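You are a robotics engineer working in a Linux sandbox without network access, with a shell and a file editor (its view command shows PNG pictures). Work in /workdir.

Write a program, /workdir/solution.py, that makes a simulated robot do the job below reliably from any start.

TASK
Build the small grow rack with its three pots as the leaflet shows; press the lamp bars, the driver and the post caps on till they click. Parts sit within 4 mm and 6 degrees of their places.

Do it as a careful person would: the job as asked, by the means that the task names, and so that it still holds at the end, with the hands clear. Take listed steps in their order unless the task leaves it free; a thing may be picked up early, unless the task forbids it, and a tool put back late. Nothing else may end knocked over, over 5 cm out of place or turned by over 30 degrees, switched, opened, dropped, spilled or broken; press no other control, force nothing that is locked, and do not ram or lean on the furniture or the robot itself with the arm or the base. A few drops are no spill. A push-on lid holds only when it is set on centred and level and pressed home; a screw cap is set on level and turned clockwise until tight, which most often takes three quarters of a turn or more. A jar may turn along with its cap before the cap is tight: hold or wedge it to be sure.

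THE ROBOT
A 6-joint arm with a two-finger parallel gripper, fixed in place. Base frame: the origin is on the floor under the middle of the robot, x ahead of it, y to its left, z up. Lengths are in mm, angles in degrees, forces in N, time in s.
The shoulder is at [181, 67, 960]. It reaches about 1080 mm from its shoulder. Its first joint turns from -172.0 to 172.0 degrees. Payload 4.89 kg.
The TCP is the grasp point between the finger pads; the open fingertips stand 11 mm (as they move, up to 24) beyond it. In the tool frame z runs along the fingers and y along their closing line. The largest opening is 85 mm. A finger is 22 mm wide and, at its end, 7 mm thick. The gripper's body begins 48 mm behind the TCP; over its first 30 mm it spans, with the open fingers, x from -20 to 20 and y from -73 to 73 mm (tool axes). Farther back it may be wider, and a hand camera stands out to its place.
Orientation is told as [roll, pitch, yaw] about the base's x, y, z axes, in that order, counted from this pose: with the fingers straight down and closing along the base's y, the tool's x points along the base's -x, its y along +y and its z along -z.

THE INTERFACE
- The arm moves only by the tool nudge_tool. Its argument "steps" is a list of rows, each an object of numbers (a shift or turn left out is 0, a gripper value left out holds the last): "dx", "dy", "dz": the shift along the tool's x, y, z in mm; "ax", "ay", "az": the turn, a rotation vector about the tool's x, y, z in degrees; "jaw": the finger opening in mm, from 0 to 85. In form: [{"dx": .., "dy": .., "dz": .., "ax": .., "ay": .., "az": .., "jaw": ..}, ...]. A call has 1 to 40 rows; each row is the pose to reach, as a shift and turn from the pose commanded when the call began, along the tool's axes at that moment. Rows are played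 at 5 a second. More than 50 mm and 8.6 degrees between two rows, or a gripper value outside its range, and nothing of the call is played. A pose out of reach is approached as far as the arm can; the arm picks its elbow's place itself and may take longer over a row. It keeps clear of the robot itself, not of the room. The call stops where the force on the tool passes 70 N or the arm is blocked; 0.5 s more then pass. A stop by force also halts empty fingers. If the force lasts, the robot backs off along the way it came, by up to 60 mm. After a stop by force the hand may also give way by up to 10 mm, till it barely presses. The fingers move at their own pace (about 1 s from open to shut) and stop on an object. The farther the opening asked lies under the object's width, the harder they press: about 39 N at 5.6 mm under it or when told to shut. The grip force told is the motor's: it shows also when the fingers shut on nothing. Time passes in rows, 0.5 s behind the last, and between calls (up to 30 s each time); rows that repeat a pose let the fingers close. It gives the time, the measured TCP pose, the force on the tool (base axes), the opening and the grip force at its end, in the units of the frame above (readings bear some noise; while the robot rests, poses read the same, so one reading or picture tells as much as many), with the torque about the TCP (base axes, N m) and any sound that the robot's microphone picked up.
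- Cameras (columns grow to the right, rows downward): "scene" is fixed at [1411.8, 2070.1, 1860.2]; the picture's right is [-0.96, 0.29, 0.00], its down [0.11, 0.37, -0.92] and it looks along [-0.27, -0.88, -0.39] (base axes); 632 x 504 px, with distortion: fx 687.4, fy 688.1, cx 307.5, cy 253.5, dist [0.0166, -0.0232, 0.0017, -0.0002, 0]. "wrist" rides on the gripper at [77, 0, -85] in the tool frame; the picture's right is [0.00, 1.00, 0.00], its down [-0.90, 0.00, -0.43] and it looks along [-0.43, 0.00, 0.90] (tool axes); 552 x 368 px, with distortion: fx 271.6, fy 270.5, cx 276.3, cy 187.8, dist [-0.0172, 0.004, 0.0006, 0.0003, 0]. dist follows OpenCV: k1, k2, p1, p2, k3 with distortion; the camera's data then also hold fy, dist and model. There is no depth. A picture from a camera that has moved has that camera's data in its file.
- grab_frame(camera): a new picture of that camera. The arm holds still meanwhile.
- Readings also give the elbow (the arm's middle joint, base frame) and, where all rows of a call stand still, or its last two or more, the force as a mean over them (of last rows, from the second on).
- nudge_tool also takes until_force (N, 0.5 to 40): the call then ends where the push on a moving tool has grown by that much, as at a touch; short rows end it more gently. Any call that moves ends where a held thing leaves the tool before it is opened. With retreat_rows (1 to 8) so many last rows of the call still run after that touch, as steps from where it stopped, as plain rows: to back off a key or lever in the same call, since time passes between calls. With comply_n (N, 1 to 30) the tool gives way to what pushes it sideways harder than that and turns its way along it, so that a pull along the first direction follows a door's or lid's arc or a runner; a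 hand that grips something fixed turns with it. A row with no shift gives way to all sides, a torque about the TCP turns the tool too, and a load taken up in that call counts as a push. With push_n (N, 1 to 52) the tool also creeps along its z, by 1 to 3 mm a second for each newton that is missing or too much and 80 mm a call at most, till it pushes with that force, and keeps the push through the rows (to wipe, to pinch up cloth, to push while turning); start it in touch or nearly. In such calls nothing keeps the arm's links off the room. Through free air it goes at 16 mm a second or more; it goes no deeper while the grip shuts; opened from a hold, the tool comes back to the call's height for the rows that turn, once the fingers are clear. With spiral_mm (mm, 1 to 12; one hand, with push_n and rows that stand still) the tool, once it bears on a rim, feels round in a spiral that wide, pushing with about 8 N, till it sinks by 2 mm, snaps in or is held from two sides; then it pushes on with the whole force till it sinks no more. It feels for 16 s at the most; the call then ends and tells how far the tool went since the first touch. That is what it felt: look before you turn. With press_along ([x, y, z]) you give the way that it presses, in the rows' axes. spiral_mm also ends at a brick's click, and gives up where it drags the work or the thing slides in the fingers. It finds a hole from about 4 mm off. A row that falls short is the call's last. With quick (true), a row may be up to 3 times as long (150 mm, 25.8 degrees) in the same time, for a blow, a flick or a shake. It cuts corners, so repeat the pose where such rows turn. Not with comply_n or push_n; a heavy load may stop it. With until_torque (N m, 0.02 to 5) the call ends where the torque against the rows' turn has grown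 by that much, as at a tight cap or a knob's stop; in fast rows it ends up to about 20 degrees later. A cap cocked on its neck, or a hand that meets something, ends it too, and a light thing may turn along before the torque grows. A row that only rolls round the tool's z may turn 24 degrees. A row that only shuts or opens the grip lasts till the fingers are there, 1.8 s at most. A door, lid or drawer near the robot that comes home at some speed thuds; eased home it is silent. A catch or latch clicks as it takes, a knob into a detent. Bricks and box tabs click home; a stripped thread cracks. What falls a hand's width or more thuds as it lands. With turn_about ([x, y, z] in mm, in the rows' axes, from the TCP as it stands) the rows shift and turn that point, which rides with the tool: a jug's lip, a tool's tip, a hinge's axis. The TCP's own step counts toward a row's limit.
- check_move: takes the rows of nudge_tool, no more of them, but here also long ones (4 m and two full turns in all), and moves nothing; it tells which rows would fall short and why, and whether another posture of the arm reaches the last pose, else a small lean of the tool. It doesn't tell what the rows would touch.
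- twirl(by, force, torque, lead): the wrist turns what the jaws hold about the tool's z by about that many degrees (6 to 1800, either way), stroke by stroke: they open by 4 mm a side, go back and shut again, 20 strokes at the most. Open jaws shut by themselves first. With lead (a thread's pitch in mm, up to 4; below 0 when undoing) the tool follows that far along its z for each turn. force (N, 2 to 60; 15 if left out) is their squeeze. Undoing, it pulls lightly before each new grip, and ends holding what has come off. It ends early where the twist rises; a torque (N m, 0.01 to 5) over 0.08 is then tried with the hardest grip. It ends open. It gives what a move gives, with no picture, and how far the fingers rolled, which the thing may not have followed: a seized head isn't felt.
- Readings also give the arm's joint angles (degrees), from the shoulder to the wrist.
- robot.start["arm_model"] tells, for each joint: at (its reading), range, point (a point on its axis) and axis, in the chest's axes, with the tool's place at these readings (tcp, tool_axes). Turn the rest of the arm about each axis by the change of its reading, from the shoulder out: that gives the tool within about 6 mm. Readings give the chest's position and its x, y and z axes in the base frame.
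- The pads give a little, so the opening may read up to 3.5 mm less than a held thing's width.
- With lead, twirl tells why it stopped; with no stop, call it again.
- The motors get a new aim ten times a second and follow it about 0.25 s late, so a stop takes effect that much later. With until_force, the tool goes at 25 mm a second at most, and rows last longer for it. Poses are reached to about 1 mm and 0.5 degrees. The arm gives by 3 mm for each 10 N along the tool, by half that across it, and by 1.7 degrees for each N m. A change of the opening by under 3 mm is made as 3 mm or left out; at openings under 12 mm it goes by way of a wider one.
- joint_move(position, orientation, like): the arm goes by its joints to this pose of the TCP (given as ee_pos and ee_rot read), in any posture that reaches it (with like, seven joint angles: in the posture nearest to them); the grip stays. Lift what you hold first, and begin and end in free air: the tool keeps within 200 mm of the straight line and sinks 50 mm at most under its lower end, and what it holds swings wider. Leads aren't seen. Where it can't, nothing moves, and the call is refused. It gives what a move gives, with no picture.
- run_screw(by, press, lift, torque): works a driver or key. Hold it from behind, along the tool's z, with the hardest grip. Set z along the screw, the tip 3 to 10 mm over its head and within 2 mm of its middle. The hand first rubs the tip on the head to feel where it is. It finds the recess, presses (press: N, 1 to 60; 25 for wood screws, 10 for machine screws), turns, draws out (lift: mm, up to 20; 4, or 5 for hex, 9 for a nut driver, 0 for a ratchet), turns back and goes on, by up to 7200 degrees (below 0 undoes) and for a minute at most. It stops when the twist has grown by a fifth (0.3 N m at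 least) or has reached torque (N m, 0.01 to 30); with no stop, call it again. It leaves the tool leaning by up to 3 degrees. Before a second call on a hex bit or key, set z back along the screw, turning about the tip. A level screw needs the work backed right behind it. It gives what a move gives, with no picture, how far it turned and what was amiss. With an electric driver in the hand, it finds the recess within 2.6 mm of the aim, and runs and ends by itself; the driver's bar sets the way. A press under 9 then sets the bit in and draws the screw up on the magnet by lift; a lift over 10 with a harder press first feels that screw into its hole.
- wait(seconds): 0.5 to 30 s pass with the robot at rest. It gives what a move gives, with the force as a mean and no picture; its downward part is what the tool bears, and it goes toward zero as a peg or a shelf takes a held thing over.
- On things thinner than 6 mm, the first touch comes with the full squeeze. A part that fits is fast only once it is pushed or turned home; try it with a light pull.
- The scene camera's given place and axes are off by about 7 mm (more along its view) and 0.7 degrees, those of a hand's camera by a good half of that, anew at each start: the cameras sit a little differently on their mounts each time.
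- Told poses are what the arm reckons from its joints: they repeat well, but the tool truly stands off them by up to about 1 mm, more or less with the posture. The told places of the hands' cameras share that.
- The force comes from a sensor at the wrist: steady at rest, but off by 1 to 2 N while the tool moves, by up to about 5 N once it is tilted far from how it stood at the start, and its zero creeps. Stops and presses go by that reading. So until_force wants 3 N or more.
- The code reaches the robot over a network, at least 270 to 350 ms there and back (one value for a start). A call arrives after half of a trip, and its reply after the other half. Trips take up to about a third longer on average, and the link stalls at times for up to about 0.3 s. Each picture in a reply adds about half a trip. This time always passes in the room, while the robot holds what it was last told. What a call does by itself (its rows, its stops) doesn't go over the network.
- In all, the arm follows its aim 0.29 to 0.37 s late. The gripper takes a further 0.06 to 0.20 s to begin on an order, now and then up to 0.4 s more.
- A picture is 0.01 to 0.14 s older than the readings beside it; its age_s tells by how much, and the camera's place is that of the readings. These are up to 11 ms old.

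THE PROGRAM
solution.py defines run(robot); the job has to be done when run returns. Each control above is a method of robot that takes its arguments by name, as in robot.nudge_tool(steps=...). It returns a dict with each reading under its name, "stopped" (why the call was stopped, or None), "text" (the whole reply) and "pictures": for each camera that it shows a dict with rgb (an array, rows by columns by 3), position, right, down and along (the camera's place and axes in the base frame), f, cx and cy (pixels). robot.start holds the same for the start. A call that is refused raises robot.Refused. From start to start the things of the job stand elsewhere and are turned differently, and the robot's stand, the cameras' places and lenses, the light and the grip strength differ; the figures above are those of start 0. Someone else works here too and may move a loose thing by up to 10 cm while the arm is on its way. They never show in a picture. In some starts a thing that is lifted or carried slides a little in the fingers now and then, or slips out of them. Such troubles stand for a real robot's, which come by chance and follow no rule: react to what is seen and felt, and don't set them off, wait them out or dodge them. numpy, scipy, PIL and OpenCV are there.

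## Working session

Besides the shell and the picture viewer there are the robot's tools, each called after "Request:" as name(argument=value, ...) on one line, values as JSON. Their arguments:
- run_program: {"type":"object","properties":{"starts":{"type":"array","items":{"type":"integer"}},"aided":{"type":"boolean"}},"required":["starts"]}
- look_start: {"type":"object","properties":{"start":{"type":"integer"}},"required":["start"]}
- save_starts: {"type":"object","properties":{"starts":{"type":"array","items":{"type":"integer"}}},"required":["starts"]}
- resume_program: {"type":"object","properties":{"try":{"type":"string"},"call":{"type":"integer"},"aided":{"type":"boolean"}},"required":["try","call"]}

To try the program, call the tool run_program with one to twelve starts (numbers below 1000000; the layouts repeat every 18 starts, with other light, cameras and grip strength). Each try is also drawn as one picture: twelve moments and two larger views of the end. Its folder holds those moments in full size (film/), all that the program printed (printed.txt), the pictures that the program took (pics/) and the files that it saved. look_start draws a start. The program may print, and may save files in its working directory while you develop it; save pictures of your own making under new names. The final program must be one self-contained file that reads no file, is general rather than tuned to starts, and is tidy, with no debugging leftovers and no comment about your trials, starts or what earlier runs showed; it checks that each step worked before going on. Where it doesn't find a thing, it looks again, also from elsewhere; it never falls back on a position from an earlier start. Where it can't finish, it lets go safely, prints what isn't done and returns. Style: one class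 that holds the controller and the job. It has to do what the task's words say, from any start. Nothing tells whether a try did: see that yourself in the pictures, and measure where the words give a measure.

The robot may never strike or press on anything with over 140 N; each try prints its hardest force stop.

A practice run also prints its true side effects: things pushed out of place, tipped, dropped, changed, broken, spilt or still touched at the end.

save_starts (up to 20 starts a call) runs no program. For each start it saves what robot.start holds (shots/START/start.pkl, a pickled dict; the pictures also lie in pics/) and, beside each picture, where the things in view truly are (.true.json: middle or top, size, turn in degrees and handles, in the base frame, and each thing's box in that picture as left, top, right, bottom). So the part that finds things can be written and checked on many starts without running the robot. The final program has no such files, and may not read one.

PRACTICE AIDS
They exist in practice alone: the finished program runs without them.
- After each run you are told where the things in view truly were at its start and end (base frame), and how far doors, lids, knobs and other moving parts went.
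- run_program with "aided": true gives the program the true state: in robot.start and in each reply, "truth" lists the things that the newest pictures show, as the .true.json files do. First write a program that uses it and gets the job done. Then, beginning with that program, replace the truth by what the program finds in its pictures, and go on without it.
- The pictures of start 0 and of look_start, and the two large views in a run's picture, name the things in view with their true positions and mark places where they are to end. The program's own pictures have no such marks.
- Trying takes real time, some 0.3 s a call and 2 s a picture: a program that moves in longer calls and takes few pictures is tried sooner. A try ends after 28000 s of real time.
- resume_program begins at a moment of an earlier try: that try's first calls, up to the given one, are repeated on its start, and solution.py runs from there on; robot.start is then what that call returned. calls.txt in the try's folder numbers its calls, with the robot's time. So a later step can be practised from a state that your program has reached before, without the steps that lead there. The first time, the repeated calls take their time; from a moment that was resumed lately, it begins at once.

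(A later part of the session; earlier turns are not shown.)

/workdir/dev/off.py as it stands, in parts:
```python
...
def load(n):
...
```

View /workdir/tmp/caps.png

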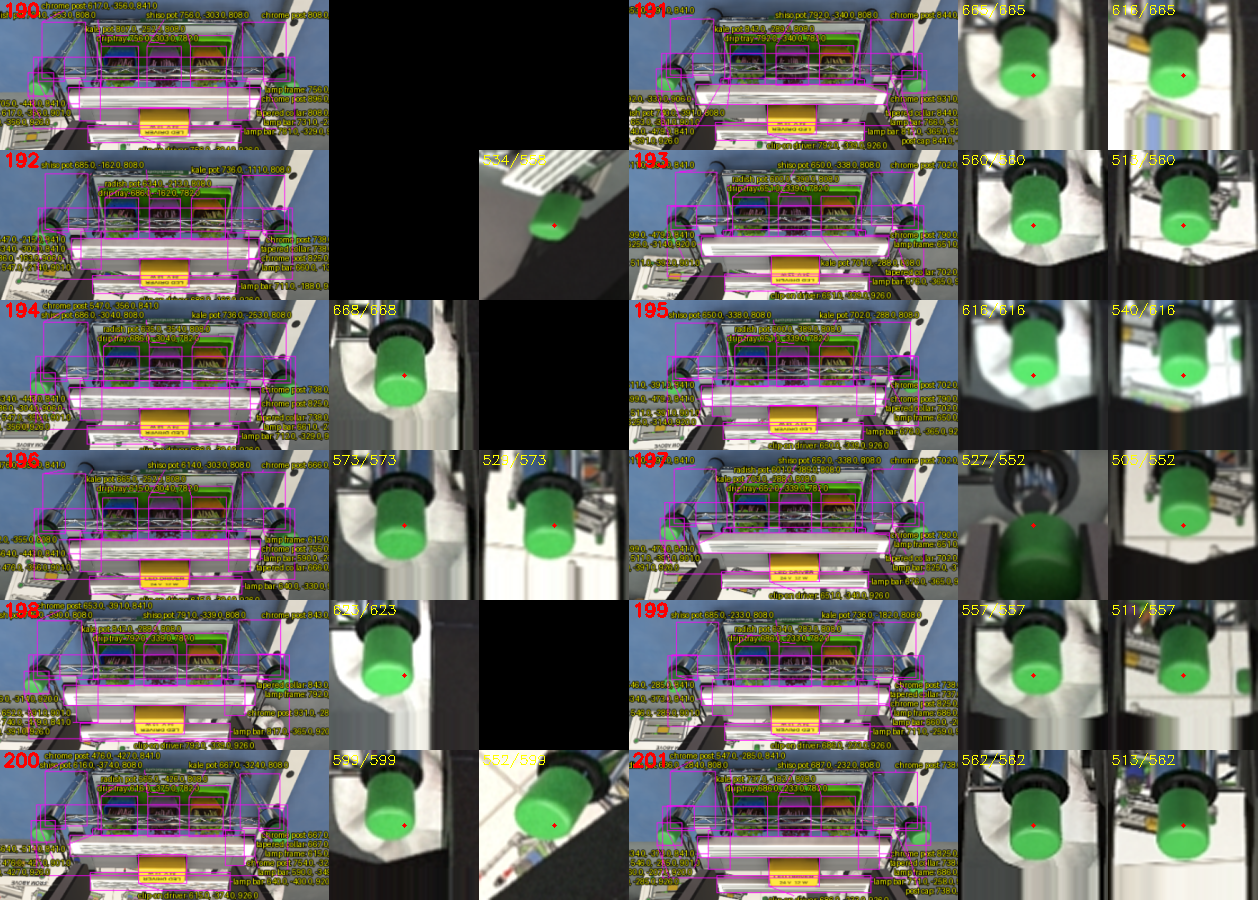

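```bash
cd /workdir && python3 - <<'E'
import glob,cv2,json,numpy as np
mid={190:(756,-304),194:(686,-304),198:(792,-339)}
rows=[]
for s,(x,y) in mid.items():
    d=f'runs/063_start{s}'
    ps=sorted(glob.glob(d+'/pics/*_wrist.png'),key=lambda s:int(s.split('/')[-1].split('_')[0]))[::-1]
    P=np.array([x-51.5,y-139.5,920.]); tiles=[]
    for p in ps[:45]:
        c=json.load(open(p[:-3]+'json'))
        v=P-np.array(c['position']); z=v@c['along']
        if z<30: continue
        u,w=c['cx']+c['f']*(v@c['right'])/z,c['cy']+c['f']*(v@c['down'])/z
        if not(0<u<552 and 0<w<368): continue
        t=cv2.resize(cv2.getRectSubPix(cv2.imread(p),(100,100),(u,w)),(200,200),interpolation=cv2.INTER_CUBIC)
        cv2.putText(t,f"{s} "+p.split('/')[-1][:3],(3,14),0,0.5,(0,0,255),1); tiles.append(t)
    tiles=(tiles+[np.zeros((200,200,3),np.uint8)]*6)[:6]
    rows.append(np.hstack(tiles))
fr=[]
for d in sorted(glob.glob('runs/063_start*')):
    im=cv2.imread(d+'/film.png')
    t=cv2.resize(np.hstack([im[765:840,750:825],im[765:840,1090:1165]]),(300,150),interpolation=cv2.INTER_CUBIC)
    cv2.putText(t,d[-3:],(3,16),0,0.6,(0,0,255),2); fr.append(t)
cv2.imwrite('tmp/caps2.png',np.vstack(rows+[np.hstack(fr[i:i+4]) for i in range(0,12,4)]))
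E
```

```text
(no output)
```

View /workdir/tmp/caps2.png

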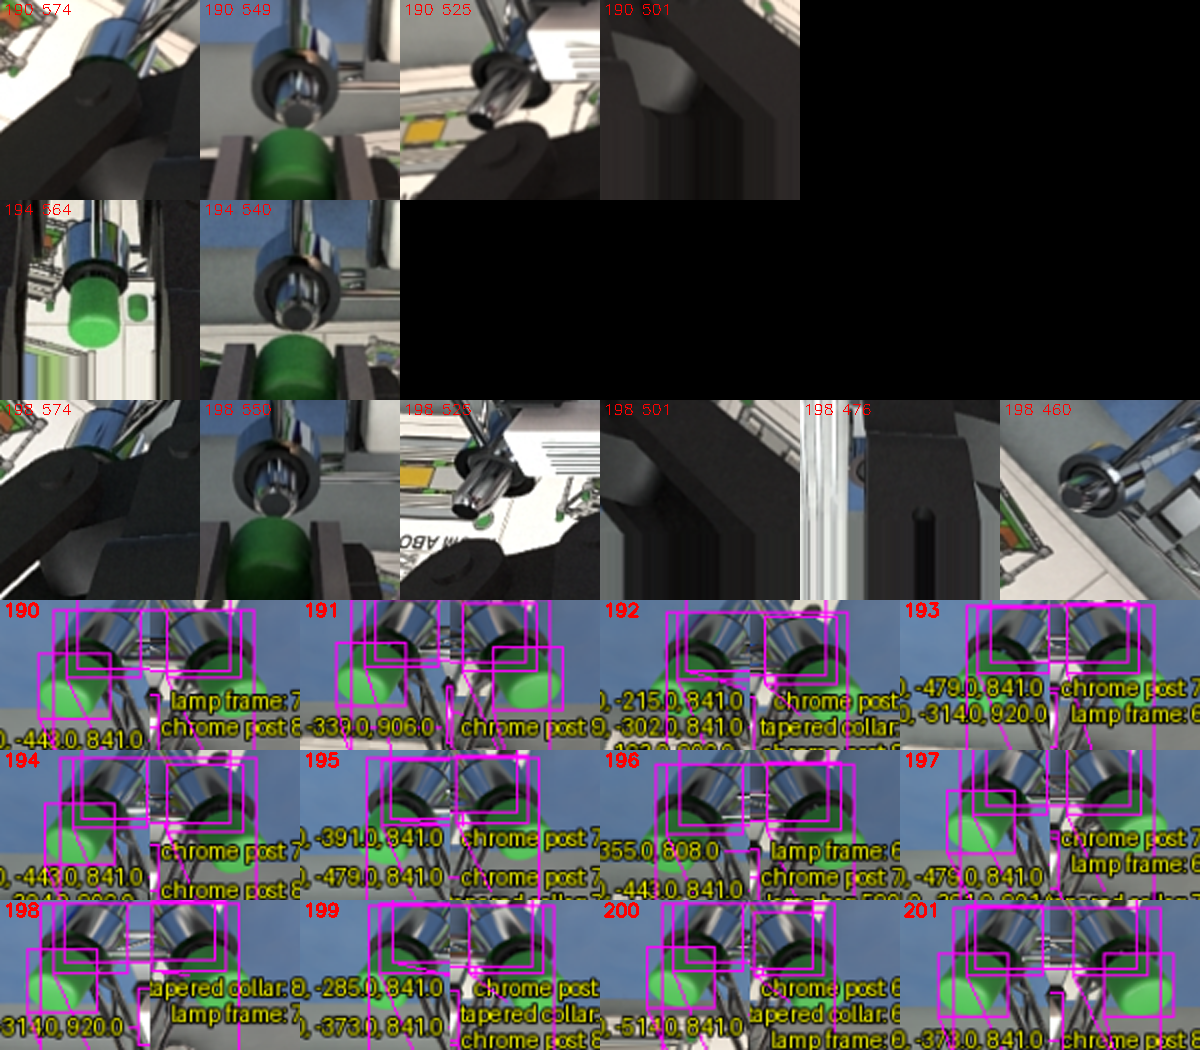

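```bash
cd /workdir && cmp solution.py final_063.py && tail -1 runs/063_start190/calls.txt && tail -1 runs/063_start198/calls.txt && cat > solution.py <<'E'
def run(robot):
    robot.nudge_tool(steps=[{"dz": -20}, {"dz": -40}])
    robot.nudge_tool(steps=[{"ay": -6}, {"ay": -12}, {"ay": -18}])
    robot.grab_frame(camera="wrist")
E
```

```text
573 1400.8 s nudge_tool
575 1413.7 s nudge_tool
```

Request:
resume_program(try="063_start190", call=573)

```text
start 190: the program ran to its end; ended at 1405 s after 3 calls; force stops 0; side effects: none; picture: runs/064_start190/film.png
truly, at the start (base frame, mm): drip tray middle [447.0, -611.0, 758.0], turned 0.0 degrees; kale pot middle [587.0, -537.0, 780.0], turned -138.0 degrees; shiso pot middle [460.0, -410.0, 780.0], turned -135.0 degrees; radish pot middle [524.0, -452.0, 780.0], turned -150.0 degrees; chrome post middle [817.0, -60.0, 835.0], turned -135.0 degrees; tapered collar middle [457.0, -304.0, 758.0], turned -144.0 degrees; chrome post middle [863.0, -106.0, 835.0], turned -135.0 degrees; tapered collar middle [525.0, -366.0, 758.0], turned -135.0 degrees; chrome post middle [909.0, -152.0, 835.0], turned -135.0 degrees; tapered collar middle [361.0, -429.0, 758.0], turned 158.0 degrees; chrome post middle [955.0, -198.0, 835.0], turned -135.0 degrees; tapered collar middle [587.0, -412.0, 758.0], turned -47.0 degrees; lamp frame middle [1029.0, -1.0, 760.0], turned -153.0 degrees; lamp bar middle [665.0, -212.0, 763.0], turned -135.0 degrees; lamp bar middle [725.0, -71.0, 760.0], turned 52.0 degrees; clip-on driver middle [665.0, -515.0, 762.0], turned -41.0 degrees
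truly, at the end (base frame, mm): drip tray middle [756.0, -303.0, 782.0], turned 45.0 degrees; kale pot middle [807.0, -252.0, 808.0], turned -135.0 degrees; shiso pot middle [756.0, -303.0, 808.0], turned -45.0 degrees; radish pot middle [704.0, -353.0, 808.0], turned -45.0 degrees; chrome post middle [808.0, -165.0, 841.0], turned -135.0 degrees; tapered collar middle [895.0, -253.0, 901.0], turned -147.0 degrees; chrome post middle [617.0, -356.0, 841.0], turned -135.0 degrees; tapered collar middle [617.0, -356.0, 901.0], turned -134.0 degrees; chrome post middle [896.0, -253.0, 841.0], turned -135.0 degrees; tapered collar middle [808.0, -165.0, 901.0], turned 155.0 degrees; chrome post middle [705.0, -443.0, 841.0], turned -135.0 degrees; tapered collar middle [705.0, -443.0, 901.0], turned -30.0 degrees; lamp frame middle [756.0, -304.0, 906.0], turned 45.0 degrees; lamp bar middle [781.0, -329.0, 920.0], turned 45.0 degrees; lamp bar middle [731.0, -278.0, 920.0], turned 45.0 degrees; clip-on driver middle [756.0, -304.0, 926.0], turned -135.0 degrees
```

Request:
resume_program(try="063_start198", call=575)

```text
start 198: the program ran to its end; ended at 1417 s after 3 calls; force stops 0; side effects: none; picture: runs/065_start198/film.png
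truly, at the start (base frame, mm): drip tray middle [437.0, -655.0, 756.0], turned -125.0 degrees; kale pot middle [622.0, -573.0, 780.0], turned -138.0 degrees; shiso pot middle [495.0, -446.0, 780.0], turned -135.0 degrees; radish pot middle [452.0, -393.0, 780.0], turned -44.0 degrees; chrome post middle [852.0, -96.0, 835.0], turned -135.0 degrees; tapered collar middle [479.0, -337.0, 758.0], turned 85.0 degrees; chrome post middle [898.0, -142.0, 835.0], turned -135.0 degrees; tapered collar middle [560.0, -402.0, 758.0], turned -135.0 degrees; chrome post middle [944.0, -188.0, 835.0], turned -135.0 degrees; tapered collar middle [616.0, -442.0, 758.0], turned 63.0 degrees; chrome post middle [990.0, -234.0, 835.0], turned -135.0 degrees; tapered collar middle [518.0, -509.0, 758.0], turned -110.0 degrees; lamp frame middle [1059.0, -31.0, 760.0], turned 71.0 degrees; lamp bar middle [700.0, -248.0, 763.0], turned -135.0 degrees; lamp bar middle [671.0, -127.0, 754.0], turned 53.0 degrees; clip-on driver middle [693.0, -538.0, 762.0], turned -45.0 degrees
truly, at the end (base frame, mm): drip tray middle [792.0, -339.0, 782.0], turned 45.0 degrees; kale pot middle [842.0, -288.0, 808.0], turned -135.0 degrees; shiso pot middle [791.0, -339.0, 808.0], turned 136.0 degrees; radish pot middle [740.0, -390.0, 808.0], turned -135.0 degrees; chrome post middle [843.0, -201.0, 841.0], turned -135.0 degrees; tapered collar middle [931.0, -288.0, 901.0], turned 85.0 degrees; chrome post middle [653.0, -391.0, 841.0], turned -135.0 degrees; tapered collar middle [652.0, -391.0, 901.0], turned -135.0 degrees; chrome post middle [931.0, -288.0, 841.0], turned -120.0 degrees; tapered collar middle [740.0, -479.0, 901.0], turned 91.0 degrees; chrome post middle [740.0, -479.0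, 841.0], turned -151.0 degrees; tapered collar middle [843.0, -201.0, 901.0], turned -107.0 degrees; lamp frame middle [792.0, -339.0, 906.0], turned 45.0 degrees; lamp bar middle [817.0, -365.0, 920.0], turned 45.0 degrees; lamp bar middle [766.0, -314.0, 920.0], turned 45.0 degrees; clip-on driver middle [792.0, -339.0, 926.0], turned -135.0 degrees
```

```bash
cd /workdir && cp final_063.py solution.py && cmp solution.py runs/063_start190/solution.py && echo restored; ls -d runs/06[4-9]*; ls runs/06[4-9]*/pics | tail -20
```

```text
restored
runs/064_start190
runs/065_start198
runs/064_start190/pics:
635_wrist.json
635_wrist.png

runs/065_start198/pics:
637_wrist.json
637_wrist.png
```

```bash
cd /workdir && python3 -c "
import cv2,numpy as np
cv2.imwrite('tmp/two.png',cv2.resize(np.hstack([cv2.imread('runs/064_start190/pics/635_wrist.png'),cv2.imread('runs/065_start198/pics/637_wrist.png')]),None,fx=1.4,fy=1.4,interpolation=cv2.INTER_CUBIC))"; cmp solution.py runs/063_start201/solution.py && python3 -c "import solution; print('ok', solution.run)"
```

```text
ok <function run at 0x7f8ba405c040>
```

View /workdir/tmp/two.png

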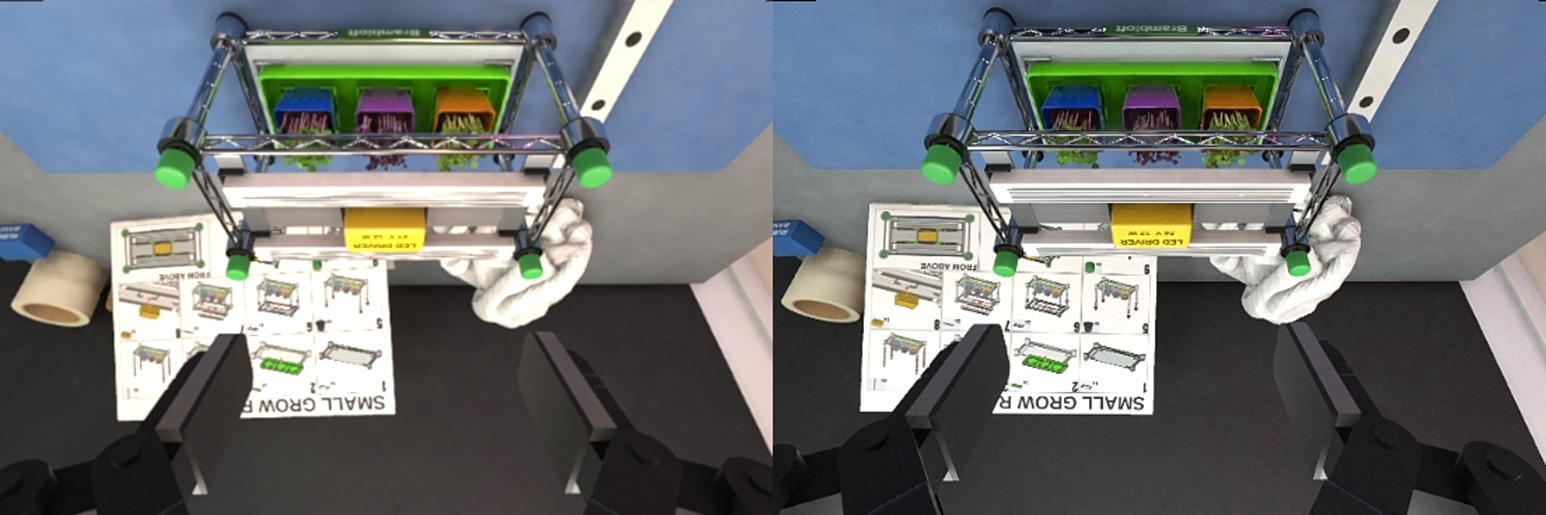

